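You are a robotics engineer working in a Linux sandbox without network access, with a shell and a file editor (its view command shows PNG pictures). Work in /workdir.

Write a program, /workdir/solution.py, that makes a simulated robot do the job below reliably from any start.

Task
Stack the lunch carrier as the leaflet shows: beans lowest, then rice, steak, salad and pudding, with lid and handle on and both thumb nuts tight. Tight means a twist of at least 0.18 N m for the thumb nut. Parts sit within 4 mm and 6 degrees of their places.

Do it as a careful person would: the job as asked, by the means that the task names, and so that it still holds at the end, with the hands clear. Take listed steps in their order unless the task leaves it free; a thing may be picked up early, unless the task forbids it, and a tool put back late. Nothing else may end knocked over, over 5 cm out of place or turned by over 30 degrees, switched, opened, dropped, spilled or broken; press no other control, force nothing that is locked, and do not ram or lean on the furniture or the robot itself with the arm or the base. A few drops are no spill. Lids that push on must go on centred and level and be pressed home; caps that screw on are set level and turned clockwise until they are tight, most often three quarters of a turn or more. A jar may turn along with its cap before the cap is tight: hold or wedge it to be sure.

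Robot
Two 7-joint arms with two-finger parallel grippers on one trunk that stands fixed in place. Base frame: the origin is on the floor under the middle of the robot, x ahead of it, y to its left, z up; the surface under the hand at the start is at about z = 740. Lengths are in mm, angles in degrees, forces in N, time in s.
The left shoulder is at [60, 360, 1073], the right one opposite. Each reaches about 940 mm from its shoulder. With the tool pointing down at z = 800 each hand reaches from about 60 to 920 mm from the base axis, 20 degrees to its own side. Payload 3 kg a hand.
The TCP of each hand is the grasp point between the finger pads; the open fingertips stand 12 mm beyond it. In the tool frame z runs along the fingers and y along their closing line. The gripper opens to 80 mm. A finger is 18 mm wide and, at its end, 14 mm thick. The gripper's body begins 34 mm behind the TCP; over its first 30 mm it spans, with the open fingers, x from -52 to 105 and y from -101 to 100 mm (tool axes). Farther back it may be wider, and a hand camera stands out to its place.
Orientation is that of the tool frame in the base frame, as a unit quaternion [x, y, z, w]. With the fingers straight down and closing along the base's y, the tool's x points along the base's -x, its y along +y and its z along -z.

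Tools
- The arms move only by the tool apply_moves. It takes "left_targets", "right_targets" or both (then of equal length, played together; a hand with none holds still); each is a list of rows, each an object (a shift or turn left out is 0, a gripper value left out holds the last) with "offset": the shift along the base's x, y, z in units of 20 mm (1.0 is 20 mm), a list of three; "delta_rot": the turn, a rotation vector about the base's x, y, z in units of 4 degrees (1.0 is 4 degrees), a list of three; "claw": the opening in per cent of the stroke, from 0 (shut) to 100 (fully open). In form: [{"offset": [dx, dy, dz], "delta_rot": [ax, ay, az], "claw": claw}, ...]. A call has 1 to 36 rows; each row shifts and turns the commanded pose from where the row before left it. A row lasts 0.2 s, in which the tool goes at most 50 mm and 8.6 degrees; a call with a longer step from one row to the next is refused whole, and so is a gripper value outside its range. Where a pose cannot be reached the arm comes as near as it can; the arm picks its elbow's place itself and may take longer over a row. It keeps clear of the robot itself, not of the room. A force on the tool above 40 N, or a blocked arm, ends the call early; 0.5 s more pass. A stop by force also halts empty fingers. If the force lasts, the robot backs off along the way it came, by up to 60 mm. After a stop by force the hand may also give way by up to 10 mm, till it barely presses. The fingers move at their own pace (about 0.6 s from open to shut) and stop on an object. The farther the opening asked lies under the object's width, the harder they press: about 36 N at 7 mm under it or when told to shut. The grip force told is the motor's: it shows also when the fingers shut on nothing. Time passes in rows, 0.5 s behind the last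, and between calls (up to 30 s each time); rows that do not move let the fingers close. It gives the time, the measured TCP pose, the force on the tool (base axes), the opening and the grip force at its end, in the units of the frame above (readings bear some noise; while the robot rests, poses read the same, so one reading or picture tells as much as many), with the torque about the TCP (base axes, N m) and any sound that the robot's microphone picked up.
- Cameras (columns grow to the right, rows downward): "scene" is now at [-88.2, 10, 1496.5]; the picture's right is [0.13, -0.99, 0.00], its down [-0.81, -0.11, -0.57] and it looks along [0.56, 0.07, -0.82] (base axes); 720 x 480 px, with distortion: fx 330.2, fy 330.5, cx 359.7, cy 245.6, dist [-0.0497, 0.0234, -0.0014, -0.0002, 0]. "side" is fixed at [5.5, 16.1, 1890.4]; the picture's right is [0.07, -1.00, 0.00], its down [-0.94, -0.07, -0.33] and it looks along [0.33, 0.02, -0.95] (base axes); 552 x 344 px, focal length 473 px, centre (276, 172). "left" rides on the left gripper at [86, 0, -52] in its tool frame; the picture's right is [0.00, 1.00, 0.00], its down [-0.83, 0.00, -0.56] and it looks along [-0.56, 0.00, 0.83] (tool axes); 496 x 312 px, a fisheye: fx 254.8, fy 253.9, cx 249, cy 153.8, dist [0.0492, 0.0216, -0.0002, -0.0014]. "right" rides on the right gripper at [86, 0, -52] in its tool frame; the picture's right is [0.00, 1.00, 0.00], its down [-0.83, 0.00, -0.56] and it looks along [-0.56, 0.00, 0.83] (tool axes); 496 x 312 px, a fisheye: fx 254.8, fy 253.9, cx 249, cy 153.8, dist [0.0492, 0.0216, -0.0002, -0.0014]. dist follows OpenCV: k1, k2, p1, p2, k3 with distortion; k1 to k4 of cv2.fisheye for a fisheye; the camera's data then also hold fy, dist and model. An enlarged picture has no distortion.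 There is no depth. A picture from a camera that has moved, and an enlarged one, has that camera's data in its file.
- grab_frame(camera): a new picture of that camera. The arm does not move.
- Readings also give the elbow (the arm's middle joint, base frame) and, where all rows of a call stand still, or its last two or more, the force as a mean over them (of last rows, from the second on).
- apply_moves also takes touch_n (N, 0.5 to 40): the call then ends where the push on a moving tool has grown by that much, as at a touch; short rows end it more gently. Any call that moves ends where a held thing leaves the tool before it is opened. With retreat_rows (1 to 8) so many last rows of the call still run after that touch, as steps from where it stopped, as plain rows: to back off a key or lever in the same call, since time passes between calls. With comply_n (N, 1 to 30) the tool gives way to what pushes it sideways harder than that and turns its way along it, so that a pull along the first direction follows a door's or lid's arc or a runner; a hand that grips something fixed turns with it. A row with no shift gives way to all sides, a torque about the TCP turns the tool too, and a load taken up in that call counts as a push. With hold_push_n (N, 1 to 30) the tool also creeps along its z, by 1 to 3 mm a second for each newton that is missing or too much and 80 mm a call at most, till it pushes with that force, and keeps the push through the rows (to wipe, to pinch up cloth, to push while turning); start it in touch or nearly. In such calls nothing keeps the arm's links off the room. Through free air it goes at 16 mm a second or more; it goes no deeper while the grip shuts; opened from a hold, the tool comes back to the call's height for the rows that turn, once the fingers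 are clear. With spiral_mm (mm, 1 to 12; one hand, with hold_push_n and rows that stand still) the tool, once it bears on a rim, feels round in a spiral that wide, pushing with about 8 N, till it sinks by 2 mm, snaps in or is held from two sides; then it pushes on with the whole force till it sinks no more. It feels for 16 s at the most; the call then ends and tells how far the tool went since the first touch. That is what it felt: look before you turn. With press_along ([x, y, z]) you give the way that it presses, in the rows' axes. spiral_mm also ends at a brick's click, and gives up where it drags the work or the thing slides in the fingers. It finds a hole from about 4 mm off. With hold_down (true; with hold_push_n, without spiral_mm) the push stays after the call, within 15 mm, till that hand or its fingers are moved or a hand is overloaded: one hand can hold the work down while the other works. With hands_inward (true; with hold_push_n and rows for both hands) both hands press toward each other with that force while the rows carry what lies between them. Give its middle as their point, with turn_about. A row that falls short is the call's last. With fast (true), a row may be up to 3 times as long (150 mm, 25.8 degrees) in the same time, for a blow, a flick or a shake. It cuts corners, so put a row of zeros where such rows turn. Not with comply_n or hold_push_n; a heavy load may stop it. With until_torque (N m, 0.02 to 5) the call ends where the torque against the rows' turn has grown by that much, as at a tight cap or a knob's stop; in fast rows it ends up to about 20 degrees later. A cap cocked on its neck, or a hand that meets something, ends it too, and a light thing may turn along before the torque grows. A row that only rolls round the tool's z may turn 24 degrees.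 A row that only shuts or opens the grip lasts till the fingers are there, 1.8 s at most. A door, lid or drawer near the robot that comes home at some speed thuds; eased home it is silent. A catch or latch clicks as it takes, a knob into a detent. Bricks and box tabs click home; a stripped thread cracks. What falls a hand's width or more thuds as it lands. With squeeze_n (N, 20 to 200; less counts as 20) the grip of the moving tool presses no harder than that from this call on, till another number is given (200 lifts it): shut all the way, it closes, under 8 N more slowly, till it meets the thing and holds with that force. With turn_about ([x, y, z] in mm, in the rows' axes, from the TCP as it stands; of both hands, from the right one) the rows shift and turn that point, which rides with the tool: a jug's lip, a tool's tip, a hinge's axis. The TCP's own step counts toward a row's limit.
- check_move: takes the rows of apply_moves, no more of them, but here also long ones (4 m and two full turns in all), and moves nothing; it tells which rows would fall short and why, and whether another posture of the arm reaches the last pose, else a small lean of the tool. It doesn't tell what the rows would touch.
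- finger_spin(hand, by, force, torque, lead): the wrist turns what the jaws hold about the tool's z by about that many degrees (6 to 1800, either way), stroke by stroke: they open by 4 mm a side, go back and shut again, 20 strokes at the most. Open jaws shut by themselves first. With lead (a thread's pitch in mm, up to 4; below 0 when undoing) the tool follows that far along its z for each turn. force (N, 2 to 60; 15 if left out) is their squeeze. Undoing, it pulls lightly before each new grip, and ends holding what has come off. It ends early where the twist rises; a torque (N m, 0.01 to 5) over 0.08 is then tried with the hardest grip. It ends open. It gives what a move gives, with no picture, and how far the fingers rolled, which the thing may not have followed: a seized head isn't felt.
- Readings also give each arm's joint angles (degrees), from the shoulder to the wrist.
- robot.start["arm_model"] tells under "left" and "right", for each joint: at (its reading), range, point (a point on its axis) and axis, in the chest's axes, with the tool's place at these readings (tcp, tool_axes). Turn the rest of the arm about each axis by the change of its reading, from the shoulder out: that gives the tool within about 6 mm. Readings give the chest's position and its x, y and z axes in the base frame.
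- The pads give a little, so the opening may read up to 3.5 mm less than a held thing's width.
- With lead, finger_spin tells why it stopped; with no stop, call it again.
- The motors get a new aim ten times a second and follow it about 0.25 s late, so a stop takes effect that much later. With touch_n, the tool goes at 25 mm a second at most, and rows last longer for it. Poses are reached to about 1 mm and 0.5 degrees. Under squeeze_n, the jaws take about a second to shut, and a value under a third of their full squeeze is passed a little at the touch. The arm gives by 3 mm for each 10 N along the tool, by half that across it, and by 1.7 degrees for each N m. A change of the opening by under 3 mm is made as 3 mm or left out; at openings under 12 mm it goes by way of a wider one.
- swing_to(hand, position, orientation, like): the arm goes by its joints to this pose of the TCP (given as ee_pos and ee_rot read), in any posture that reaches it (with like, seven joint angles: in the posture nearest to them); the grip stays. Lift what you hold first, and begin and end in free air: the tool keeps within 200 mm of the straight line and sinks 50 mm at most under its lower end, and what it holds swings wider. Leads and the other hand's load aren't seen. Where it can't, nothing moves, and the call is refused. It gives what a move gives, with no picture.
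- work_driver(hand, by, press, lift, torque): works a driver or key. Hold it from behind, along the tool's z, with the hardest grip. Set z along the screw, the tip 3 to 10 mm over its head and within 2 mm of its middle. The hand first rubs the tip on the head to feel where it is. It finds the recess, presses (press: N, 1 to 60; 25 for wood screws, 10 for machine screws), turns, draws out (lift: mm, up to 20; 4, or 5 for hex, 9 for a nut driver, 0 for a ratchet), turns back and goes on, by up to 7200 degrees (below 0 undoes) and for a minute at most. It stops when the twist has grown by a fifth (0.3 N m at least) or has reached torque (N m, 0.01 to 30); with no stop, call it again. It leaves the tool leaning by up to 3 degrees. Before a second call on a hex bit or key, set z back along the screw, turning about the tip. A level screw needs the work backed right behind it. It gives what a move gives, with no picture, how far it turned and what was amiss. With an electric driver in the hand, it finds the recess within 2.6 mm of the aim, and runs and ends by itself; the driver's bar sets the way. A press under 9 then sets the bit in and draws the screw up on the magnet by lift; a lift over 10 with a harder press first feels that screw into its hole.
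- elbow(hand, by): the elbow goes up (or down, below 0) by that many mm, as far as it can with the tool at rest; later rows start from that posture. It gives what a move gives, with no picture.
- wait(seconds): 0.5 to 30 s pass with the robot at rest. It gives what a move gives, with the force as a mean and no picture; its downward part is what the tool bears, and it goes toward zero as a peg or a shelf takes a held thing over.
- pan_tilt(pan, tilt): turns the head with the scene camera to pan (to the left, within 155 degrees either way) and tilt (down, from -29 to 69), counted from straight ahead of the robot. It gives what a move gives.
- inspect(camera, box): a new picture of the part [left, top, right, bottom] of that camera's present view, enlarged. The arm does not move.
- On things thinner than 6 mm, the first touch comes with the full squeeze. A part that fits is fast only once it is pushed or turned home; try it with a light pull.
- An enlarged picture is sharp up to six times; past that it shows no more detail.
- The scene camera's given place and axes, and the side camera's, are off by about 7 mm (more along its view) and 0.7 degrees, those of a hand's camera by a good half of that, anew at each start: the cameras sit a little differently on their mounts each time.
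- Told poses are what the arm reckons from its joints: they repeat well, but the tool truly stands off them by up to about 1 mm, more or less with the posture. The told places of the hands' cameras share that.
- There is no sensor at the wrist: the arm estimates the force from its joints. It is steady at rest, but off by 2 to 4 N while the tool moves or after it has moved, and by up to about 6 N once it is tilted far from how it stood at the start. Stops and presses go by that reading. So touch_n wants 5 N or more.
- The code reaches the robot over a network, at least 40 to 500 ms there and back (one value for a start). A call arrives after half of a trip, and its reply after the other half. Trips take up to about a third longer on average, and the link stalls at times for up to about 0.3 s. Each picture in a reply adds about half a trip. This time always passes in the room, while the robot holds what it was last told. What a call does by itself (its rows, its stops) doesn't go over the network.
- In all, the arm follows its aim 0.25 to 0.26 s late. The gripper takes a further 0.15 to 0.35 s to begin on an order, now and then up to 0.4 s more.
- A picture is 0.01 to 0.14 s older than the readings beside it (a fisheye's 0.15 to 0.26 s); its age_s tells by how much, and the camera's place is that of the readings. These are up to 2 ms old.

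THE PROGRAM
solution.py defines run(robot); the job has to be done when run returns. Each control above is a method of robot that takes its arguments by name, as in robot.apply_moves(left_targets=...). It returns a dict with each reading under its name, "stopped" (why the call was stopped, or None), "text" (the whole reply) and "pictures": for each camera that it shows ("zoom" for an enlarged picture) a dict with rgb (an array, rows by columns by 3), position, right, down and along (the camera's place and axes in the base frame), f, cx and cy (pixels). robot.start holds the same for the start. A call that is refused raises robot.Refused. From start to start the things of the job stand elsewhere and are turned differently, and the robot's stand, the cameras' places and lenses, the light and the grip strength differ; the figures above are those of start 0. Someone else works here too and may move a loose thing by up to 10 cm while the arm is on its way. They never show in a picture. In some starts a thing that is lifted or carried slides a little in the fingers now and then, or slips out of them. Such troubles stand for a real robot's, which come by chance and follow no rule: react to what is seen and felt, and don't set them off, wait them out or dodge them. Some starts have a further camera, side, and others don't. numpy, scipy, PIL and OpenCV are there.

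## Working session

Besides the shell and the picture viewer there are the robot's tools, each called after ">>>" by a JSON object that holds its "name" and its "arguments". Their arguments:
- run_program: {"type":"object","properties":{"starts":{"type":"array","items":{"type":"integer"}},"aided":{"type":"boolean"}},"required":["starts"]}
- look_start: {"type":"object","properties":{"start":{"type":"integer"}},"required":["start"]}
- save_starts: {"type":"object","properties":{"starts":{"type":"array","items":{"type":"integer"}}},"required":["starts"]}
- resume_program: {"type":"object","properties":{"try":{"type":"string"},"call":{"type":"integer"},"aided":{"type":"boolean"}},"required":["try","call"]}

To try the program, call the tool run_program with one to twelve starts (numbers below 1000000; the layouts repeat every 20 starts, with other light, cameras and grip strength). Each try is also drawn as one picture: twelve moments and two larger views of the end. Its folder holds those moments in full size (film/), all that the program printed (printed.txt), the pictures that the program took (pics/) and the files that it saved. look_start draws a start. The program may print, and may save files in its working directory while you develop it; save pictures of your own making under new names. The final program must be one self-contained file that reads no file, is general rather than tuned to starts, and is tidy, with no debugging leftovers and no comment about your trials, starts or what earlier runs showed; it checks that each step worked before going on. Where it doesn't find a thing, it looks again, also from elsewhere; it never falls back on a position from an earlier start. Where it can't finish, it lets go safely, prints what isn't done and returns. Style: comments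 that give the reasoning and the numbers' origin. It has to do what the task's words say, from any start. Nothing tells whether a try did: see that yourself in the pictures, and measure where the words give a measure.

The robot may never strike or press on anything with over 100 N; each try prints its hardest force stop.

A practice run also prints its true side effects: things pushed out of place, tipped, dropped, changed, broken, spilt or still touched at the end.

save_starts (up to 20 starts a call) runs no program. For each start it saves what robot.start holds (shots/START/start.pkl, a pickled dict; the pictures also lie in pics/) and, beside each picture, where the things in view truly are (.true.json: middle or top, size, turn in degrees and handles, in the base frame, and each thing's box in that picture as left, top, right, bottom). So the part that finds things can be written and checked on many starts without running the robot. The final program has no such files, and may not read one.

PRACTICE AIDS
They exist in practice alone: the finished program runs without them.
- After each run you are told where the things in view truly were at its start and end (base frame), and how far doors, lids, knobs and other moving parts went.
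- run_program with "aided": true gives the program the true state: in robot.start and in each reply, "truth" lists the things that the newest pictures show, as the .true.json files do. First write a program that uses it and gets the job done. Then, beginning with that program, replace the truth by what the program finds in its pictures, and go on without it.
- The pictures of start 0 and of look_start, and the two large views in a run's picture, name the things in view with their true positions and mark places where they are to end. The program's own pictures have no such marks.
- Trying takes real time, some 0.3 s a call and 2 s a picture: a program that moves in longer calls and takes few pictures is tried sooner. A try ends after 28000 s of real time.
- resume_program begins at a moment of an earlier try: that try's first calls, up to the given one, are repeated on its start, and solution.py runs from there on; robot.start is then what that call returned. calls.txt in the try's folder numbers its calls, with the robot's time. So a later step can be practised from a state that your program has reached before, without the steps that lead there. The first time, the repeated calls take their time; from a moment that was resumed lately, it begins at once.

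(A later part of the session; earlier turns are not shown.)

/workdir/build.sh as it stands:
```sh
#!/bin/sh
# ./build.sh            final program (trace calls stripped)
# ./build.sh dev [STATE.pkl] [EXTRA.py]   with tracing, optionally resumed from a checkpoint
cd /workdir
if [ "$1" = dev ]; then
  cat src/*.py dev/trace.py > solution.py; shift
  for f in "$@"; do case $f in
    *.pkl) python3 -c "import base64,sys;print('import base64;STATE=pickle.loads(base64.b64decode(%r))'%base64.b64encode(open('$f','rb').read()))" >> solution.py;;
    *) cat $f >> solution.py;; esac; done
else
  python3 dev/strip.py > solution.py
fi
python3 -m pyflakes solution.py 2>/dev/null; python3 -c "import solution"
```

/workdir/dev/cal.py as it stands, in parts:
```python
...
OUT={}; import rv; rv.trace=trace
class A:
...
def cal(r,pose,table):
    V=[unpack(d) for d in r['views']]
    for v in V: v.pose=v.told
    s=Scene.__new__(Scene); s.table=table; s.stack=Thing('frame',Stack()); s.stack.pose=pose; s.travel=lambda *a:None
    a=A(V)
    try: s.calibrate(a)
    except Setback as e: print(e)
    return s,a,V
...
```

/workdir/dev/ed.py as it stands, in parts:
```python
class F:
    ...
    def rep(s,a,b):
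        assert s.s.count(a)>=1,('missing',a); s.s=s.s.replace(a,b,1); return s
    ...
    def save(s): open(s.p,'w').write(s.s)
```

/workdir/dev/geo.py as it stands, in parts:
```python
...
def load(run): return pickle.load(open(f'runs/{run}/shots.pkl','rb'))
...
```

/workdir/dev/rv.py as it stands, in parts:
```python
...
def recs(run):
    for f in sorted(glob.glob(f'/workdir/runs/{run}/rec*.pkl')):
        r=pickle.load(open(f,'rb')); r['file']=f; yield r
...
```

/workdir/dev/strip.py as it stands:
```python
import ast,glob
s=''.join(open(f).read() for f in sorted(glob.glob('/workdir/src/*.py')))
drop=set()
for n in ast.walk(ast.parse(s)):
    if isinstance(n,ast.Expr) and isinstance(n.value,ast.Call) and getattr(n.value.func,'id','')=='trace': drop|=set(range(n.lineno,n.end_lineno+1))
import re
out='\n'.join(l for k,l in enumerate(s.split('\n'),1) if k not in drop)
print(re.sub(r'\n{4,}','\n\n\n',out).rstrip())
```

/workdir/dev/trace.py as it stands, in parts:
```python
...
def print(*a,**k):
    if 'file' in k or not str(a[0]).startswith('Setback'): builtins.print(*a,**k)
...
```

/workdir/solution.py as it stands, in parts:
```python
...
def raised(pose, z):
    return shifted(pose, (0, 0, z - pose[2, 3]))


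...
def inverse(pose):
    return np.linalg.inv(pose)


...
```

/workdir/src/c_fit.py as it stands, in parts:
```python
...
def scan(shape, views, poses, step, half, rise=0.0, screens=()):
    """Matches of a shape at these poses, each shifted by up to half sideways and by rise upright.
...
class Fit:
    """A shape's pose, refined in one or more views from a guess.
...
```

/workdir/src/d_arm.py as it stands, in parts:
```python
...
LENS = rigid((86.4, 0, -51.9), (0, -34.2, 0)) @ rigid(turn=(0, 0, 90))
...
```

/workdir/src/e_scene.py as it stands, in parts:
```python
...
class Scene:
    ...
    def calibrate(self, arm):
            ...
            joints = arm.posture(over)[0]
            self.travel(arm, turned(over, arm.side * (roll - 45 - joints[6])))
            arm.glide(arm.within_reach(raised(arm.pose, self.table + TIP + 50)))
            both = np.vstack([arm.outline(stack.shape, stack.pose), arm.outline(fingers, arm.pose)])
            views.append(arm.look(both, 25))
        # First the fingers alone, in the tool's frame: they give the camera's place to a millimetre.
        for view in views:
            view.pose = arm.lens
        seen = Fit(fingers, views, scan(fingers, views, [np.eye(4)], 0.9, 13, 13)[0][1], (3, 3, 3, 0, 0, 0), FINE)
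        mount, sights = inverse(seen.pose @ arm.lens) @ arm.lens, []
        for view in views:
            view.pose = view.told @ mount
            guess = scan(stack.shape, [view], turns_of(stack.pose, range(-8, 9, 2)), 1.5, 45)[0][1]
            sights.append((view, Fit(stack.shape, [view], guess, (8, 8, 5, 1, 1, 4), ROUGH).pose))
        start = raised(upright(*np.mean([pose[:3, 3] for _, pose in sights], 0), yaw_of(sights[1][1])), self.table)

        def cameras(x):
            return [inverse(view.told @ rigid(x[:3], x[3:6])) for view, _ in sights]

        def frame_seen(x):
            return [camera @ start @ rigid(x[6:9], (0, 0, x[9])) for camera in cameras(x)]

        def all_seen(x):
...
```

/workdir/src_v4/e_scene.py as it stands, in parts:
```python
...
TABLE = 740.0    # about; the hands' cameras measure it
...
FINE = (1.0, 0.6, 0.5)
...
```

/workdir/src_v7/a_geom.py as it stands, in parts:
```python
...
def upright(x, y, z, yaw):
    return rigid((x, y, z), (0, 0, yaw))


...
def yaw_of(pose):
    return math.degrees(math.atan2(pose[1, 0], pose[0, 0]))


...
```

```bash
cd /workdir && grep -h calibrated runs/02[3-8]_*/trace.txt | sed 's/.*calibrated//' | sort -u | cut -c1-150 | head -70; cat dev/rv.py; cat dev/lens.py
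```

```text
 l x [-0.14, 3.2, 2.14, -0.2, -0.05, -0.04, 0.09, 0.53, 0.16, -0.02] shares [0.98, 0.95, 0.88, 1.0, 0.99, 0.96]
 l x [-0.16, -1.92, -6.54, 0.34, -0.31, 0.14, -0.05, 0.9, -0.11, -0.15] shares [0.94, 0.97, 0.88, 0.94, 0.99, 0.99]
 l x [-0.22, -4.26, -3.99, 0.34, -0.52, -0.15, -0.52, 1.36, 0.09, 0.11] shares [0.84, 0.93, 0.91, 0.99, 0.99, 0.93]
 l x [-0.56, -4.26, 0.27, -0.36, -0.15, -0.08, -0.4, 0.79, 0.62, -0.18] shares [0.85, 0.93, 0.94, 0.99, 0.99, 0.95]
 l x [-0.88, 0.95, -3.95, 0.29, -0.28, 0.06, 1.02, 0.75, 0.12, -0.11] shares [0.89, 0.87, 0.9, 0.95, 0.95, 0.98]
 l x [-1.04, -2.08, -4.37, 0.44, 0.3, 0.24, -1.02, -1.2, 0.04, -0.17] shares [0.84, 0.94, 0.9, 1.0, 0.99, 0.98]
 l x [-1.44, -1.08, -7.57, -0.36, -0.18, 0.45, 0.75, -0.72, -0.05, -0.49] shares [0.9, 0.92, 0.88, 0.98, 0.99, 0.99]
 l x [-1.5, -1.1, -7.55, -0.37, -0.15, 0.44, 0.54, -0.91, -0.17, -0.35] shares [0.91, 0.92, 0.88, 0.98, 0.99, 0.99]
 l x [-2.09, -1.5, 3.28, 0.27, 0.1, -0.15, 0.78, -0.02, 1.01, -0.01] shares [0.95, 0.9, 0.9, 1.0, 0.99, 0.99]
 l x [-2.14, -4.87, 10.32, -0.22, 0.39, 0.1, 1.15, -0.19, -0.07, 0.16] shares [0.92, 0.94, 0.89, 0.93, 1.0, 0.95]
 l x [-2.44, -2.01, -3.23, 0.1, 0.59, 0.37, 1.39, -1.33, 0.54, -1.6] shares [0.96, 0.92, 0.92, 0.89, 0.87, 0.95]
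 l x [-2.79, -2.22, 1.67, -0.34, 0.12, 0.44, 1.16, -0.76, -0.28, -1.61] shares [0.93, 0.91, 0.85, 1.0, 0.96, 0.99]
 l x [-3.22, -2.32, 0.02, -0.03, -0.45, 0.19, -0.1, 0.64, -0.76, -0.28] shares [0.97, 0.89, 0.9, 0.92, 0.96, 0.95]
 l x [-3.41, -3.69, 1.24, 0.45, -0.03, -0.23, 1.51, 0.94, 1.34, 1.12] shares [0.97, 0.83, 0.94, 0.92, 0.95, 0.99]
 l x [-4.48, -2.19, 6.29, 0.16, -0.03, 0.03, 0.55, 0.01, 0.4, -0.09] shares [0.96, 0.9, 0.89, 1.0, 0.99, 0.98]
 l x [0.2, 0.36, -3.02, -0.21, 0.04, -0.01, -0.35, -0.41, -0.5, 0.1] shares [1.0, 0.9, 0.93, 0.98, 0.99, 0.99]
 l x [0.25, -2.32, 2.36, 0.14, 0.09, 0.21, 0.6, -0.55, 0.09, -0.08] shares [1.0, 0.92, 0.92, 1.0, 0.98, 1.0]
 l x [0.31, 1.43, 1.72, 0.17, -0.06, -0.14, 0.26, -0.22, -0.72, 0.09] shares [0.91, 0.87, 0.9, 0.9, 0.98, 0.96]
 l x [0.45, -1.46, -4.2, -0.05, -0.35, -0.33, -0.44, 0.75, -0.34, 0.09] shares [0.98, 0.85, 0.86, 0.94, 0.99, 0.95]
 l x [0.47, -2.95, -0.2, -0.0, 0.17, -0.24, 0.28, -0.05, 0.15, 0.41] shares [0.94, 0.86, 0.93, 0.93, 0.98, 0.98]
 l x [0.5, -1.11, -3.31, -0.21, 0.26, -0.03, 0.41, -0.33, 0.07, 0.11] shares [0.96, 0.96, 0.94, 1.0, 1.0, 1.0]
 l x [0.52, -1.68, -1.97, -0.12, -0.28, -0.25, -0.61, -0.68, -0.49, -0.04] shares [0.94, 0.93, 0.89, 1.0, 0.99, 0.96]
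 l x [0.63, -1.66, -2.0, -0.11, -0.33, -0.23, -0.62, -0.7, -0.27, -0.17] shares [0.93, 0.92, 0.9, 1.0, 0.99, 0.96]
 l x [0.93, 0.16, -4.2, 0.13, -0.1, 0.03, 0.02, -0.14, 0.07, -0.28] shares [0.94, 0.94, 0.93, 0.99, 0.95, 0.99]
 l x [0.94, -0.76, 3.98, -0.05, -0.15, -0.38, 0.11, 1.07, 0.34, 0.09] shares [0.95, 0.84, 0.9, 0.99, 1.0, 0.99]
 l x [1.06, 1.41, 6.6, 0.11, -0.16, 0.27, 0.67, -0.09, -0.47, -0.42] shares [0.95, 0.86, 0.89, 0.95, 0.99, 0.99]
 l x [1.15, 2.0, 2.43, -0.0, -0.03, -0.08, -0.02, -0.17, -0.42, -0.02] shares [0.98, 0.96, 0.86, 1.0, 0.99, 0.99]
 l x [1.34, 3.76, 1.78, 0.05, 0.18, 0.31, 0.71, -0.37, -0.05, -0.04] shares [0.9, 0.92, 0.86, 0.99, 0.98, 0.96]
 l x [1.47, 1.04, -9.11, 0.2, -0.0, 0.01, 0.33, 0.25, -0.04, 0.14] shares [0.97, 0.92, 0.87, 0.96, 0.98, 0.98]
 l x [1.93, 1.0, 3.13, 0.14, 0.05, -0.12, 0.6, 0.12, 0.15, 0.16] shares [0.96, 0.9, 0.91, 1.0, 1.0, 0.96]
 l x [2.42, -0.31, 0.96, 0.35, 0.23, 0.02, -0.16, -0.96, 0.31, -0.15] shares [0.87, 0.9, 0.87, 0.98, 0.98, 0.96]
 l x [2.45, -0.26, 0.95, 0.38, 0.22, 0.03, -0.11, -0.94, 0.05, 0.93] shares [0.77, 0.81, 0.92, 0.98, 0.96, 0.96]
 l x [2.49, 1.71, -5.38, -0.54, 0.07, 0.05, -1.11, -0.5, 0.31, -0.02] shares [0.97, 0.91, 0.9, 0.93, 0.96, 0.99]
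 l x [2.87, 4.36, 5.59, -0.27, 0.1, 0.13, -0.48, -0.84, -0.84, -0.33] shares [0.96, 0.9, 0.88, 0.95, 0.96, 0.98]
 l x [3.78, -3.04, 0.15, -0.01, -0.13, -0.16, 0.32, 0.33, 0.74, 0.08] shares [0.9, 0.9, 0.88, 0.92, 0.93, 0.96]
 l x [4.63, -0.57, -3.74, 0.03, 0.16, -0.01, 0.54, -0.32, 0.18, -0.06] shares [0.93, 0.9, 0.89, 0.95, 0.99, 0.98]
 r x [-0.44, -0.78, 3.93, -0.02, -0.17, 0.09, 0.07, -0.11, -1.08, 0.18] shares [0.85, 0.86, 0.92, 0.99, 0.99, 0.98]
 r x [-0.69, 2.38, -4.96, 0.07, -0.11, 0.03, -0.27, 0.26, -1.82, -0.0] shares [0.86, 0.83, 0.96, 0.99, 1.0, 0.98]
 r x [-0.79, -2.96, 6.54, 0.11, -0.03, 0.06, -0.22, 0.32, -0.5, 0.04] shares [0.84, 0.85, 0.92, 0.94, 0.99, 0.95]
 r x [-1.41, 0.86, 3.44, -0.07, -0.42, 0.04, -0.04, -0.82, -0.58, -0.39] shares [0.97, 0.81, 0.91, 0.94, 0.93, 0.99]
 r x [-1.46, -2.8, -2.32, 0.06, -0.24, -0.09, -0.37, -0.58, -1.54, -0.32] shares [0.98, 0.79, 0.9, 0.98, 1.0, 0.99]
 r x [-1.69, 0.34, -1.12, 0.03, -0.47, -0.45, -0.35, -1.76, -0.93, 0.73] shares [0.9, 0.84, 0.95, 0.99, 1.0, 0.99]
 r x [-1.83, 1.78, 4.81, -0.16, -0.37, -0.41, 0.07, 0.63, -0.79, 0.16] shares [0.86, 0.98, 0.92, 1.0, 1.0, 1.0]
 r x [-1.89, 1.91, 4.91, -0.31, -0.22, 0.31, -0.75, 1.59, -1.41, -0.31] shares [0.83, 0.96, 0.95, 0.94, 1.0, 0.99]
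 r x [-1.92, -4.85, 3.17, -0.29, -0.06, -0.04, -0.16, -1.26, -4.36, 0.86] shares [0.84, 0.9, 0.87, 0.99, 0.99, 0.95]
 r x [-2.05, -5.1, 3.25, -0.44, -0.0, -0.06, 0.11, -1.45, -1.17, 1.09] shares [0.89, 0.97, 0.88, 0.99, 1.0, 0.95]
 r x [-2.14, -1.76, 7.13, 0.06, -0.1, -0.18, 0.27, -0.49, -1.15, -0.13] shares [0.85, 0.89, 0.91, 0.98, 0.99, 0.95]
 r x [-2.2, 3.16, -1.38, 0.13, -0.53, 0.16, -0.9, -0.91, -0.83, 1.46] shares [0.96, 0.78, 0.85, 0.9, 0.96, 0.98]
 r x [-2.29, -1.34, 5.68, 0.06, -0.2, 0.35, 0.04, -0.09, -0.97, -0.35] shares [0.94, 0.85, 0.93, 1.0, 0.98, 0.99]
 r x [-2.86, 0.61, -1.66, 0.35, -0.16, 0.14, -0.18, -1.03, -0.79, -1.35] shares [0.91, 0.94, 0.94, 1.0, 0.92, 0.99]
 r x [-2.95, 1.58, 6.31, 0.14, 0.16, -0.14, -0.15, -0.65, -1.11, 0.14] shares [0.9, 0.95, 0.83, 0.95, 0.94, 0.99]
 r x [-2.97, 1.6, 6.29, 0.16, 0.17, -0.14, -0.12, -0.61, -1.04, 0.22] shares [0.88, 0.96, 0.84, 0.95, 0.94, 0.99]
 r x [-3.62, 3.9, -3.04, 0.49, 0.19, 0.48, -1.92, -0.87, -1.48, 0.52] shares [0.91, 0.95, 0.92, 0.99, 0.99, 0.98]
 r x [-4.42, 1.24, -1.05, -0.35, 0.12, -0.42, 0.74, -1.29, -1.11, 0.54] shares [0.91, 0.95, 0.92, 0.98, 0.99, 0.99]
 r x [-4.52, 0.66, 1.43, 0.01, 0.05, -0.15, -0.09, -0.1, -0.51, 0.13] shares [0.96, 0.97, 0.91, 0.96, 0.99, 0.93]
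 r x [0.2, 0.46, 0.9, -0.17, -0.5, -0.01, 0.94, -0.38, -0.35, 0.19] shares [0.93, 0.91, 0.88, 0.99, 0.96, 0.96]
 r x [0.62, 1.15, 9.33, 0.09, -0.45, -0.48, -0.2, -1.75, -1.38, -0.81] shares [0.86, 0.88, 0.81, 0.99, 0.94, 0.98]
 r x [0.73, -5.08, 0.13, -0.33, -0.17, -0.3, -0.86, -1.11, -1.69, 0.19] shares [0.92, 0.96, 0.92, 0.99, 0.95, 1.0]
 r x [0.74, 1.32, -2.81, 0.14, 0.24, 0.01, -0.01, 0.54, -1.5, 0.03] shares [0.96, 0.98, 0.83, 1.0, 0.95, 0.99]
 r x [0.83, -0.97, -2.6, 0.12, -0.34, 0.11, -0.67, -0.12, -1.19, -0.53] shares [0.94, 0.88, 0.85, 0.99, 0.99, 0.99]
 r x [0.83, -2.22, 4.07, 0.37, 0.04, 0.2, -1.34, 0.18, -0.95, -0.26] shares [0.93, 0.98, 0.88, 0.98, 1.0, 0.96]
 r x [1.01, -5.3, -1.97, 0.09, -0.2, -0.01, -0.42, -0.31, -0.33, -0.09] shares [0.93, 0.9, 0.91, 0.93, 0.96, 0.98]
 r x [1.19, -3.69, -9.21, 0.03, 0.07, -0.05, -0.11, 0.09, -0.36, 0.21] shares [0.92, 0.88, 0.94, 0.98, 1.0, 0.99]
 r x [1.36, -1.06, 3.15, -0.05, 0.28, 0.19, 0.61, 0.27, -1.15, -0.03] shares [1.0, 0.93, 0.92, 0.99, 1.0, 0.94]
 r x [1.66, 0.36, -0.96, -0.25, -0.13, 0.02, -0.09, -0.78, -1.28, 0.0] shares [0.88, 0.96, 0.92, 1.0, 0.99, 0.99]
 r x [2.09, 4.12, -4.29, 0.03, -0.17, 0.01, 0.4, -0.05, -1.75, 0.13] shares [0.92, 0.93, 0.9, 0.98, 0.98, 0.93]
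 r x [2.13, 4.03, -4.25, -0.03, -0.18, 0.02, 0.44, 0.13, -1.65, 0.17] shares [0.95, 0.93, 0.86, 0.96, 0.99, 0.98]
 r x [2.44, 1.8, 4.52, 0.28, -0.03, 0.2, -0.85, -0.43, -1.93, 0.09] shares [0.83, 0.83, 0.83, 0.87, 0.88, 0.96]
 r x [3.11, 1.76, -1.84, 0.01, -0.01, 0.33, -0.05, 0.28, -1.02, -0.11] shares [0.98, 0.91, 0.93, 0.99, 1.0, 1.0]
 r x [3.25, 0.48, -1.38, -0.1, -0.09, -0.04, -0.14, -0.35, -0.91, -0.45] shares [0.91, 0.79, 0.92, 0.9, 0.92, 0.98]
import sys,pickle,glob,os; sys.path.insert(0,'/workdir')
for f in sorted(glob.glob('/workdir/src/*.py')): exec(open(f).read())
src=open('/workdir/dev/geo.py').read(); exec(src[src.index('def draw'):src.index('def bead')])
def unpack(d):
    p=dict(rgb=d['rgb'] if d['rgb'].ndim==3 else cv2.imdecode(d['rgb'],1),position=d['told'][:3,3],right=d['told'][:3,0],down=d['told'][:3,1],along=d['told'][:3,2],f=d['f'],cx=d['centre'][0]+.5,cy=d['centre'][1]+.5)
    v=View(p,np.eye(4),d['tool'],d['opening']); v.pose=d['pose']; return v
def recs(run):
    for f in sorted(glob.glob(f'/workdir/runs/{run}/rec*.pkl')):
        r=pickle.load(open(f,'rb')); r['file']=f; yield r
def shape_of(r):
    n,k=r['shape'] if isinstance(r,dict) else r
    if n=='Stack': return Stack([(shape_of(a),b) for a,b in k])
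    return globals()[n](**k)
def show(rs,path='/workdir/pics/m.png',cols=4,size=380,crop=True):
    ims=[]
    for r in rs:
        for d in r['views']:
            v=unpack(d); ims.append(draw(v,[Probes(shape_of(r),v,r['pose']).search(.6)],crop=crop)); cv2.putText(ims[-1],str(r['call']),(5,40),0,1.2,(0,0,255),2)
    sheet(ims,path,cols,size)
if __name__=='__main__':
    C=[int(a) for a in sys.argv[2:]]; show([r for r in recs(sys.argv[1]) if r['call'] in C and 'shape' in r],crop=not os.environ.get('FULL'))
from rv import *
for k in sorted(int(os.path.basename(d)) for d in glob.glob('/workdir/shots/*')):
    s=pickle.load(open(f'/workdir/shots/{k}/start.pkl','rb')); o=[]
    for a in('left','right'):
        t=rigid(s[a+'_ee_pos'],Rotation.from_quat(s[a+'_ee_rot']).as_rotvec(degrees=True))
        L=inverse(t)@camera_pose(s['pictures'][a]); sh,tu=step_between(LENS,L); o.append(f'{sh.round(1)} {tu.round(2)}')
    print(k,*o)
```

```bash
cd /workdir && export OMP_NUM_THREADS=1; python3 - <<'E'
import json,glob
o=[]
for k in sorted(int(d.split('/')[-1]) for d in glob.glob('shots/*')):
    f=glob.glob(f'shots/{k}/pics/*scene*.true.json')
    T=json.load(open(f[0])); T=T if isinstance(T,list) else T.get('things',T)
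    fr=[t for t in T if t['name']=='carrier frame']
    o.append((k,fr[0].get('foot_top_z') if fr else None))
print(o)
E
cat > dev/cal2.py <<'E'
"""calibration from several starting heights"""
from cal import *
import time
A.lens=LENS
for run in sys.argv[1:]:
    rs=[r for r in recs(run) if r['what'] in('calibrated','stack')][:3]
    pose=rs[2]['pose']
    for r in rs[:2]:
        o=[]
        for z in (734,737,740,743):
            t=time.time()
            s,a,V=cal(r,upright(pose[0,3]+3,pose[1,3]-2,z,yaw_of(pose)+1),z)
            o.append(f"{s.stack.pose[2,3]:.1f}({np.mean(OUT['shares'][:3]):.2f})")
        print(run,*o,OUT['x'][:3].round(1),round(time.time()-t,1),flush=True)
E
(cd dev; timeout 500 python3 cal2.py 028_start3{3,4,5,6,7,8} > /tmp/c1.txt 2>&1 & timeout 500 python3 cal2.py 028_start39 028_start4{0,1,2,3,4} > /tmp/c2.txt 2>&1; wait); cat /tmp/c1.txt /tmp/c2.txt
```

```text
[(0, [740.0, 984.0]), (1, [740.0, 984.0]), (2, [740.0, 984.0]), (3, [740.0, 984.0]), (4, [740.0, 984.0]), (5, [740.0, 984.0]), (6, [740.0, 984.0]), (7, [740.0, 984.0]), (8, [740.0, 984.0]), (9, [740.0, 984.0]), (10, [740.0, 984.0]), (11, [740.0, 984.0]), (12, [740.0, 984.0]), (13, [740.0, 984.0]), (14, [740.0, 984.0]), (15, [740.0, 984.0]), (16, [740.0, 984.0]), (17, [740.0, 984.0]), (18, [740.0, 984.0]), (19, [740.0, 984.0]), (33, [740.0, 984.0]), (34, [740.0, 984.0]), (35, [740.0, 984.0]), (36, [740.0, 984.0]), (37, [740.0, 984.0]), (38, [740.0, 984.0]), (39, [740.0, 984.0]), (40, [740.0, 984.0]), (41, [740.0, 984.0]), (42, [740.0, 984.0]), (43, [740.0, 984.0]), (44, [740.0, 984.0]), (45, [740.0, 984.0]), (46, [740.0, 984.0]), (47, [740.0, 984.0]), (48, [740.0, 984.0]), (49, [740.0, 984.0]), (50, [740.0, 984.0]), (51, [740.0, 984.0]), (52, [740.0, 984.0]), (53, [740.0, 984.0]), (54,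 [740.0, 984.0]), (55, [740.0, 984.0])]
028_start33 734.8(0.90) 735.0(0.90) 739.1(0.92) 739.2(0.92) [ 0.9 -2.2  4.1] 1.9
028_start33 735.3(0.85) 735.9(0.86) 739.2(0.90) 739.3(0.90) [-0.2 -4.3 -4. ] 2.6
the views of the frame don't agree
the views of the frame don't agree
028_start34 736.9(0.65) 738.3(0.66) 738.1(0.63) 739.1(0.66) [0.1 0.4 0.9] 2.8
the views of the frame don't agree
the views of the frame don't agree
the views of the frame don't agree
028_start34 736.7(0.59) 737.6(0.64) 737.9(0.65) 739.5(0.62) [-2.8 -2.2  1.7] 2.0
Traceback (most recent call last):
  File "/workdir/dev/cal2.py", line 7, in <module>
    pose=rs[2]['pose']
         ~~^^^
IndexError: list index out of range
028_start39 734.0(0.86) 734.6(0.84) 739.0(0.94) 739.1(0.94) [ 3.1  1.8 -1.8] 2.0
028_start39 734.6(0.85) 736.6(0.83) 739.3(0.90) 739.4(0.90) [ 0.9 -0.8  4. ] 2.2
028_start40 734.5(0.86) 735.1(0.86) 738.7(0.91) 738.8(0.91) [ 1.7  0.4 -1. ] 1.8
028_start40 735.1(0.84) 738.6(0.90) 738.9(0.89) 739.0(0.89) [-1.  -2.1 -4.4] 1.9
028_start41 735.3(0.84) 735.7(0.85) 738.4(0.89) 738.6(0.88) [-1.5 -2.8 -2.3] 2.1
028_start41 734.9(0.87) 738.7(0.93) 738.8(0.93) 738.9(0.93) [ 2.5  1.7 -5.4] 1.7
028_start42 735.4(0.87) 735.6(0.86) 739.1(0.90) 739.2(0.90) [-1.7  0.3 -1.1] 1.8
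028_start42 735.5(0.88) 736.2(0.89) 739.2(0.95) 739.2(0.95) [ 0.2 -2.3  2.4] 1.9
028_start43 735.4(0.83) 736.3(0.84) 738.8(0.89) 739.0(0.89) [ 0.8 -1.  -2.6] 2.3
028_start43 736.8(0.84) 737.1(0.83) 739.9(0.92) 740.0(0.91) [-2.1 -1.5  3.3] 2.5
028_start44 735.0(0.84) 735.3(0.85) 738.6(0.85) 738.8(0.85) [0.6 1.1 9.3] 2.1
028_start44 734.3(0.87) 734.7(0.87) 737.8(0.92) 737.9(0.91) [2.9 4.3 5.6] 2.1
```

```bash
cd /workdir && export OMP_NUM_THREADS=1; python3 - <<'E'
import sys; sys.path.insert(0,'dev')
from ed import F
f=F('src/e_scene.py')
f.rep("""        seen = Fit(fingers, views, scan(fingers, views, [np.eye(4)], 0.9, 13, 13)[0][1], (3, 3, 3, 0, 0, 0), FINE)
""","""        seen = Fit(fingers, views, scan(fingers, views, [np.eye(4)], 1.0, 13, 17)[0][1], (3, 3, 3, 0, 0, 0), FINE)
""")
f.save()
E
cat > dev/cal2.py <<'E'
"""calibration from several starting heights"""
from cal import *
import time
A.lens=LENS
ZS=[float(z) for z in os.environ.get('ZS','739,741,743,746').split(',')]
for run in sys.argv[1:]:
    rs=list(recs(run)); cs=[r for r in rs if r['what']=='calibrated'][:2]
    for r in cs:
        T=[t for t in (r.get('truth') or []) if t['name']=='carrier frame']
        pose=upright(*T[0]['centre'][:2],740,T[0]['yaw']) if T else [q for q in rs if q['what']=='stack'][0]['pose']
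        o=[]
        for z in ZS:
            t=time.time()
            s,a,V=cal(r,upright(pose[0,3]+3,pose[1,3]-2,z,yaw_of(pose)+1),z)
            o.append(f"{s.stack.pose[2,3]:.1f}({np.mean(OUT['shares'][:3]):.2f})")
        print(run,*o,OUT['x'][:3].round(1),np.round(r['x'][:3],1),flush=True)
E
(cd dev; timeout 500 python3 cal2.py 028_start3{3,4,5,6,7,8} 027_start2{5,6,7,8} > /tmp/c1.txt 2>&1 & timeout 500 python3 cal2.py 028_start39 028_start4{0,1,2,3,4} 027_start29 027_start3{0,1,2} > /tmp/c2.txt 2>&1; wait); cat /tmp/c1.txt /tmp/c2.txt
```

```text
028_start33 738.7(0.91) 739.1(0.93) 739.2(0.92) 744.6(0.71) [ 0.8 -2.6  4.3] [ 0.8 -2.2  4.1]
028_start33 739.1(0.89) 739.2(0.90) 739.3(0.90) 744.8(0.66) [ 0.6 -5.1 -3.6] [-0.2 -4.3 -4. ]
028_start34 739.6(0.90) 739.7(0.90) 739.7(0.90) 739.9(0.90) [0.2 0.5 0.9] [0.2 0.5 0.9]
028_start34 739.4(0.90) 739.4(0.90) 739.5(0.90) 739.6(0.90) [-2.8 -2.2  1.7] [-2.8 -2.2  1.7]
028_start35 739.5(0.95) 739.5(0.94) 739.6(0.94) 739.7(0.94) [-4.5  0.7  1.4] [-4.5  0.7  1.4]
028_start35 738.8(0.89) 738.8(0.90) 738.9(0.90) 739.0(0.91) [0.3 1.4 1.7] [0.3 1.4 1.7]
028_start36 739.2(0.93) 739.2(0.92) 739.3(0.92) 739.4(0.92) [-1.8  1.8  4.8] [-1.8  1.8  4.8]
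028_start36 739.3(0.95) 739.4(0.94) 739.5(0.95) 739.6(0.95) [ 0.5 -1.1 -3.3] [ 0.5 -1.1 -3.3]
028_start37 739.1(0.88) 739.1(0.88) 739.2(0.88) 739.2(0.88) [ 3.3  0.5 -1.4] [ 3.3  0.5 -1.4]
028_start37 739.2(0.89) 739.3(0.89) 739.3(0.90) 739.3(0.89) [-0.9  0.9 -4. ] [-0.9  0.9 -4. ]
028_start38 738.0(0.83) 738.2(0.83) 738.4(0.84) 740.1(0.72) [2.4 1.6 4.6] [2.4 1.8 4.5]
028_start38 738.7(0.93) 738.8(0.92) 738.9(0.92) 739.0(0.92) [-2.4 -2.  -3.2] [-2.4 -2.  -3.2]
027_start25 739.0(0.92) 739.0(0.92) 739.1(0.92) 739.2(0.91) [ 3.5 -0.5  5.8] [ 3.5 -0.5  5.8]
027_start25 737.7(0.86) 739.1(0.88) 739.2(0.88) 741.9(0.68) [1.8 3.4 1.9] [1.3 3.8 1.8]
027_start26 739.4(0.87) 739.5(0.87) 739.5(0.87) 742.9(0.69) [-0.6 -3.4  6.8] [-0.8 -3.   6.5]
027_start26 738.7(0.92) 738.8(0.92) 738.8(0.92) 738.9(0.92) [-3.2 -2.3  0. ] [-3.2 -2.3  0. ]
027_start27 739.2(0.93) 739.3(0.93) 739.4(0.93) 739.5(0.93) [-2.9  0.6 -1.7] [-2.9  0.6 -1.7]
027_start27 738.8(0.93) 738.9(0.92) 739.0(0.93) 739.1(0.93) [1.1 2.  2.4] [1.2 2.  2.4]
027_start28 739.0(0.90) 739.1(0.90) 739.1(0.89) 744.4(0.72) [-2.8 -1.7  6. ] [-2.3 -1.3  5.7]
027_start28 739.2(0.91) 739.2(0.91) 739.3(0.92) 742.9(0.69) [ 0.6 -3.5  0.1] [ 0.5 -2.9 -0.2]
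028_start39 738.9(0.94) 739.0(0.94) 739.0(0.94) 742.0(0.72) [ 2.7  1.2 -1.6] [ 3.1  1.8 -1.8]
028_start39 739.3(0.89) 739.3(0.90) 739.4(0.90) 741.9(0.73) [ 1.3 -1.1  4.1] [ 0.9 -0.8  4. ]
028_start40 738.7(0.91) 738.8(0.91) 738.8(0.91) 739.0(0.90) [ 1.6  0.4 -1. ] [ 1.7  0.4 -1. ]
028_start40 738.8(0.90) 738.9(0.89) 739.0(0.89) 739.1(0.88) [-1.  -2.1 -4.4] [-1.  -2.1 -4.4]
028_start41 738.5(0.89) 738.6(0.89) 738.7(0.89) 741.9(0.70) [-1.9 -3.2 -2.2] [-1.5 -2.8 -2.3]
028_start41 738.8(0.93) 738.8(0.93) 738.9(0.93) 741.6(0.76) [ 2.5  1.5 -5.3] [ 2.5  1.7 -5.4]
the views of the frame don't agree
028_start42 739.1(0.90) 739.2(0.90) 739.2(0.91) 742.9(0.60) [-1.8  0.4 -1.1] [-1.7  0.3 -1.1]
028_start42 739.2(0.95) 739.2(0.95) 739.2(0.95) 744.5(0.69) [ 0.9 -2.8  2.6] [ 0.2 -2.3  2.4]
028_start43 738.6(0.88) 738.9(0.89) 739.0(0.89) 739.9(0.87) [ 0.8 -1.  -2.6] [ 0.8 -1.  -2.6]
028_start43 739.8(0.92) 739.9(0.92) 740.0(0.91) 740.1(0.92) [-2.1 -1.5  3.3] [-2.1 -1.5  3.3]
028_start44 738.5(0.85) 738.6(0.85) 738.8(0.85) 740.6(0.69) [0.8 0.8 9.5] [0.6 1.1 9.3]
028_start44 737.8(0.91) 737.8(0.91) 737.9(0.92) 740.2(0.72) [3.3 4.2 5.6] [2.9 4.4 5.6]
027_start29 738.6(0.91) 738.7(0.91) 739.2(0.83) 741.2(0.66) [-2.   2.   4.9] [-1.9  1.9  4.9]
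027_start29 738.6(0.91) 738.6(0.91) 738.7(0.92) 738.8(0.92) [-2.2 -4.9 10.3] [-2.1 -4.9 10.3]
027_start30 738.9(0.93) 738.9(0.93) 739.0(0.93) 739.1(0.92) [-4.4  1.2 -1.1] [-4.4  1.2 -1. ]
027_start30 739.1(0.94) 739.1(0.94) 739.2(0.94) 739.2(0.94) [-0.2  3.2  2.1] [-0.1  3.2  2.1]
027_start31 738.8(0.88) 739.0(0.88) 739.0(0.88) 739.2(0.89) [-2.1 -1.7  7.1] [-2.1 -1.8  7.1]
027_start31 738.7(0.93) 738.9(0.93) 739.0(0.93) 739.1(0.92) [-0.2 -1.9 -6.5] [-0.2 -1.9 -6.5]
027_start32 738.3(0.93) 738.3(0.93) 738.4(0.93) 741.5(0.73) [ 0.6 -5.1  0.2] [ 0.7 -5.1  0.1]
027_start32 739.1(0.90) 739.1(0.90) 739.2(0.90) 739.5(0.91) [ 3.8 -3.   0.2] [ 3.8 -3.   0.2]
```

```bash
cd /workdir && export OMP_NUM_THREADS=1; python3 - <<'E'
import sys; sys.path.insert(0,'dev')
from ed import F
f=F('src/e_scene.py')
f.rep("""        mount, sights = inverse(seen.pose @ arm.lens) @ arm.lens, []
        for view in views:
""","""        mount, sights = inverse(seen.pose @ arm.lens) @ arm.lens, []
        # Rather begin too high: from below, the lines of the thread would pass for the rods' tips.
        stack.pose = raised(stack.pose, TABLE + 1)
        for view in views:
""")
f.rep("""yaw_of(sights[1][1])), self.table)""","""yaw_of(sights[1][1])), TABLE + 1)""")
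f.save()
E
./build.sh; awk 'length>120' solution.py | head; grep -c trace solution.py; wc -l solution.py
(SRC=src timeout 280 python3 dev/replay.py 029_start50 > /tmp/r50.txt 2>&1 &); SRC=src timeout 280 python3 dev/replay.py 029_start53 > /tmp/r53.txt 2>&1; cut -c1-200 runs/029_start50r/trace.txt | head -4; echo; cut -c1-200 runs/029_start53r/trace.txt | grep -v "held\|located\|rod " | sed -n '1,4p;20,60p'; cat /tmp/r53.txt | tail -5
```

```text
0
2041 solution.py
12 t0/36 surveyed  unknown [] 
26 t0/37 calibrated r x [-1.32, 0.04, -10.31, -0.25, 0.06, 0.05, -0.13, -0.73, -2.6, -0.03] shares [0.95, 0.96, 0.92, 1.0, 0.96, 0.99]
41 t0/39 calibrated l x [1.11, 1.06, -4.35, -0.14, -0.13, -0.27, 0.65, 0.29, -1.9, 0.06] shares [0.98, 0.95, 0.92, 1.0, 0.98, 0.99]
41 t0/39 checkpoint  

12 t0/35 surveyed  unknown [] 
26 t0/37 calibrated r x [-4.63, -2.11, -13.65, -0.24, -0.36, 0.19, 0.76, 1.01, -2.98, 0.18] shares [0.96, 0.96, 0.92, 0.99, 0.99, 0.98]
41 t0/38 calibrated l x [2.33, 2.7, 3.46, -0.01, 0.17, 0.18, 0.32, -0.29, -2.02, 1.35] shares [0.97, 0.93, 0.91, 0.99, 0.99, 0.99]
41 t0/38 checkpoint  
112 t0/49 entered l off [[0.15, 1.14, -8.93], [0.61, 0.51, -8.59]] shift [0.0, 0.0]
114 t0/49 lowered l F [0, 0, 0] T 0 w 4.3 g 0 z 824.0 yaw 35 off 0.02
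117 t0/49 seated l rice pan share 0.93 hole 0.83 ear 1.00  shift [0.25, 0.54, -0.06] at [470.77, -24.16, 784.06] yaw 35.57 tilt 0.12
117 t0/49 checkpoint  
117 t0/49 plan r steak pan strain 0.08 lean 0 
123 t0/50 stack r frame share 0.91 hole 0.76 ear 0.93  at [469.6, -25.05, 738.66] yaw 35.76 tilt 0.22
128 t0/50 rods r  at [469.77, -25.66, 738.48] yaw 35.9
144 t0/53 frame r frame share 0.93 hole 0.88 ear 0.90  n 368.0 at [469.76, -24.87, 738.51] yaw 35.59 tilt 0.3
146 t0/54 aligned r miss 11.34
MISMATCH at call 148 inspect but ['apply_moves', 'inspect', 'apply_moves', 'apply_moves', 'inspect', 'apply_moves', 'inspect']
```

```bash
cd /workdir && cut -c1-220 runs/029_start53r/trace.txt | tail -12; ./build.sh; cp solution.py sol_v8.py; cp -r src src_v8; sed -n 1,60p solution.py
```

```text
117 t0/49 plan r steak pan strain 0.08 lean 0 
123 t0/50 stack r frame share 0.91 hole 0.76 ear 0.93  at [469.6, -25.05, 738.66] yaw 35.76 tilt 0.22
127 t0/50 rod r frame share 0.95 hole 0.88 ear 0.00  off [-0.01, -0.52, -0.65] at [469.59, -25.57, 738.33] yaw 35.76 tilt 0.0
128 t0/50 rod r frame share 0.96 hole 1.00 ear 0.00  off [0.35, -0.69, -0.36] at [469.95, -25.74, 738.62] yaw 35.76 tilt 0.0
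128 t0/50 rods r  at [469.77, -25.66, 738.48] yaw 35.9
133 t0/50 located r steak pan share 0.86 hole 1.00 ear 1.00  at [378.65, 188.45, 737.68] yaw 115.75 tilt 0.09
135 t0/50 located r steak pan share 0.89 hole 0.96 ear 1.00  at [378.74, 188.0, 737.66] yaw 115.65 tilt 0.08
139 t0/51 held r steak pan share 0.64 hole 1.00 ear 0.64  slid [-1.72, -0.55, 4.98, 0.31, 0.51, -1.72] at [380.36, 188.25, 800.05] yaw 117.51 tilt 0.83
144 t0/53 frame r frame share 0.93 hole 0.88 ear 0.90  n 368.0 at [469.76, -24.87, 738.51] yaw 35.59 tilt 0.3
146 t0/54 held r steak pan share 0.77 hole 0.92 ear 0.85  slid [-4.39, 0.13, 1.54, 0.8, -0.8, -4.76] at [468.08, -26.77, 965.8] yaw 47.36 tilt 0.89
146 t0/54 aligned r miss 11.34
MISMATCH at call 148 inspect but ['apply_moves', 'inspect', 'apply_moves', 'apply_moves', 'inspect', 'apply_moves', 'inspect']
"""Stack a lunch carrier: five pans, lid and handle onto the frame's two rods, then both thumb nuts.

The scene camera finds the parts by their outlines and colours. The hands' cameras are
calibrated on the frame; they measure each part before it is taken, in the fingers and on the
rods. One hand works at a time, and what no hand can bring straight to the frame is moved first.
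A step that fails its check raises a Setback, and the job goes on from how things then lie.
"""
import collections
import contextlib
import itertools
import math

import cv2
import numpy as np
from scipy import ndimage
from scipy.spatial.transform import Rotation

# --------------------------------------------------------------------------------------------
# Poses: 4 x 4 matrices, in mm and degrees
# --------------------------------------------------------------------------------------------

UP = np.array([0.0, 0.0, 1.0])


def rigid(position=(0, 0, 0), turn=(0, 0, 0)):
    """The pose at a position, turned by a rotation vector."""
    pose = np.eye(4)
    pose[:3, :3] = cv2.Rodrigues(np.radians(np.asarray(turn, float)))[0]
    pose[:3, 3] = position
    return pose


def upright(x, y, z, yaw):
    return rigid((x, y, z), (0, 0, yaw))


def pointing_down(x, y, z, yaw):
    """A tool pose with the fingers straight down and the tool's x along the heading yaw."""
    return upright(x, y, z, yaw) @ rigid(turn=(180, 0, 0))


def shifted(pose, step):
    return rigid(step) @ pose


def raised(pose, z):
    return shifted(pose, (0, 0, z - pose[2, 3]))


def turned(pose, angle):
    """The pose turned about the vertical through its own origin."""
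    return upright(*pose[:3, 3], angle) @ shifted(pose, -pose[:3, 3])


def turns_of(pose, angles):
    return [turned(pose, angle) for angle in angles]


def apply(pose, points):
    return np.asarray(points, float) @ pose[:3, :3].T + pose[:3, 3]
```

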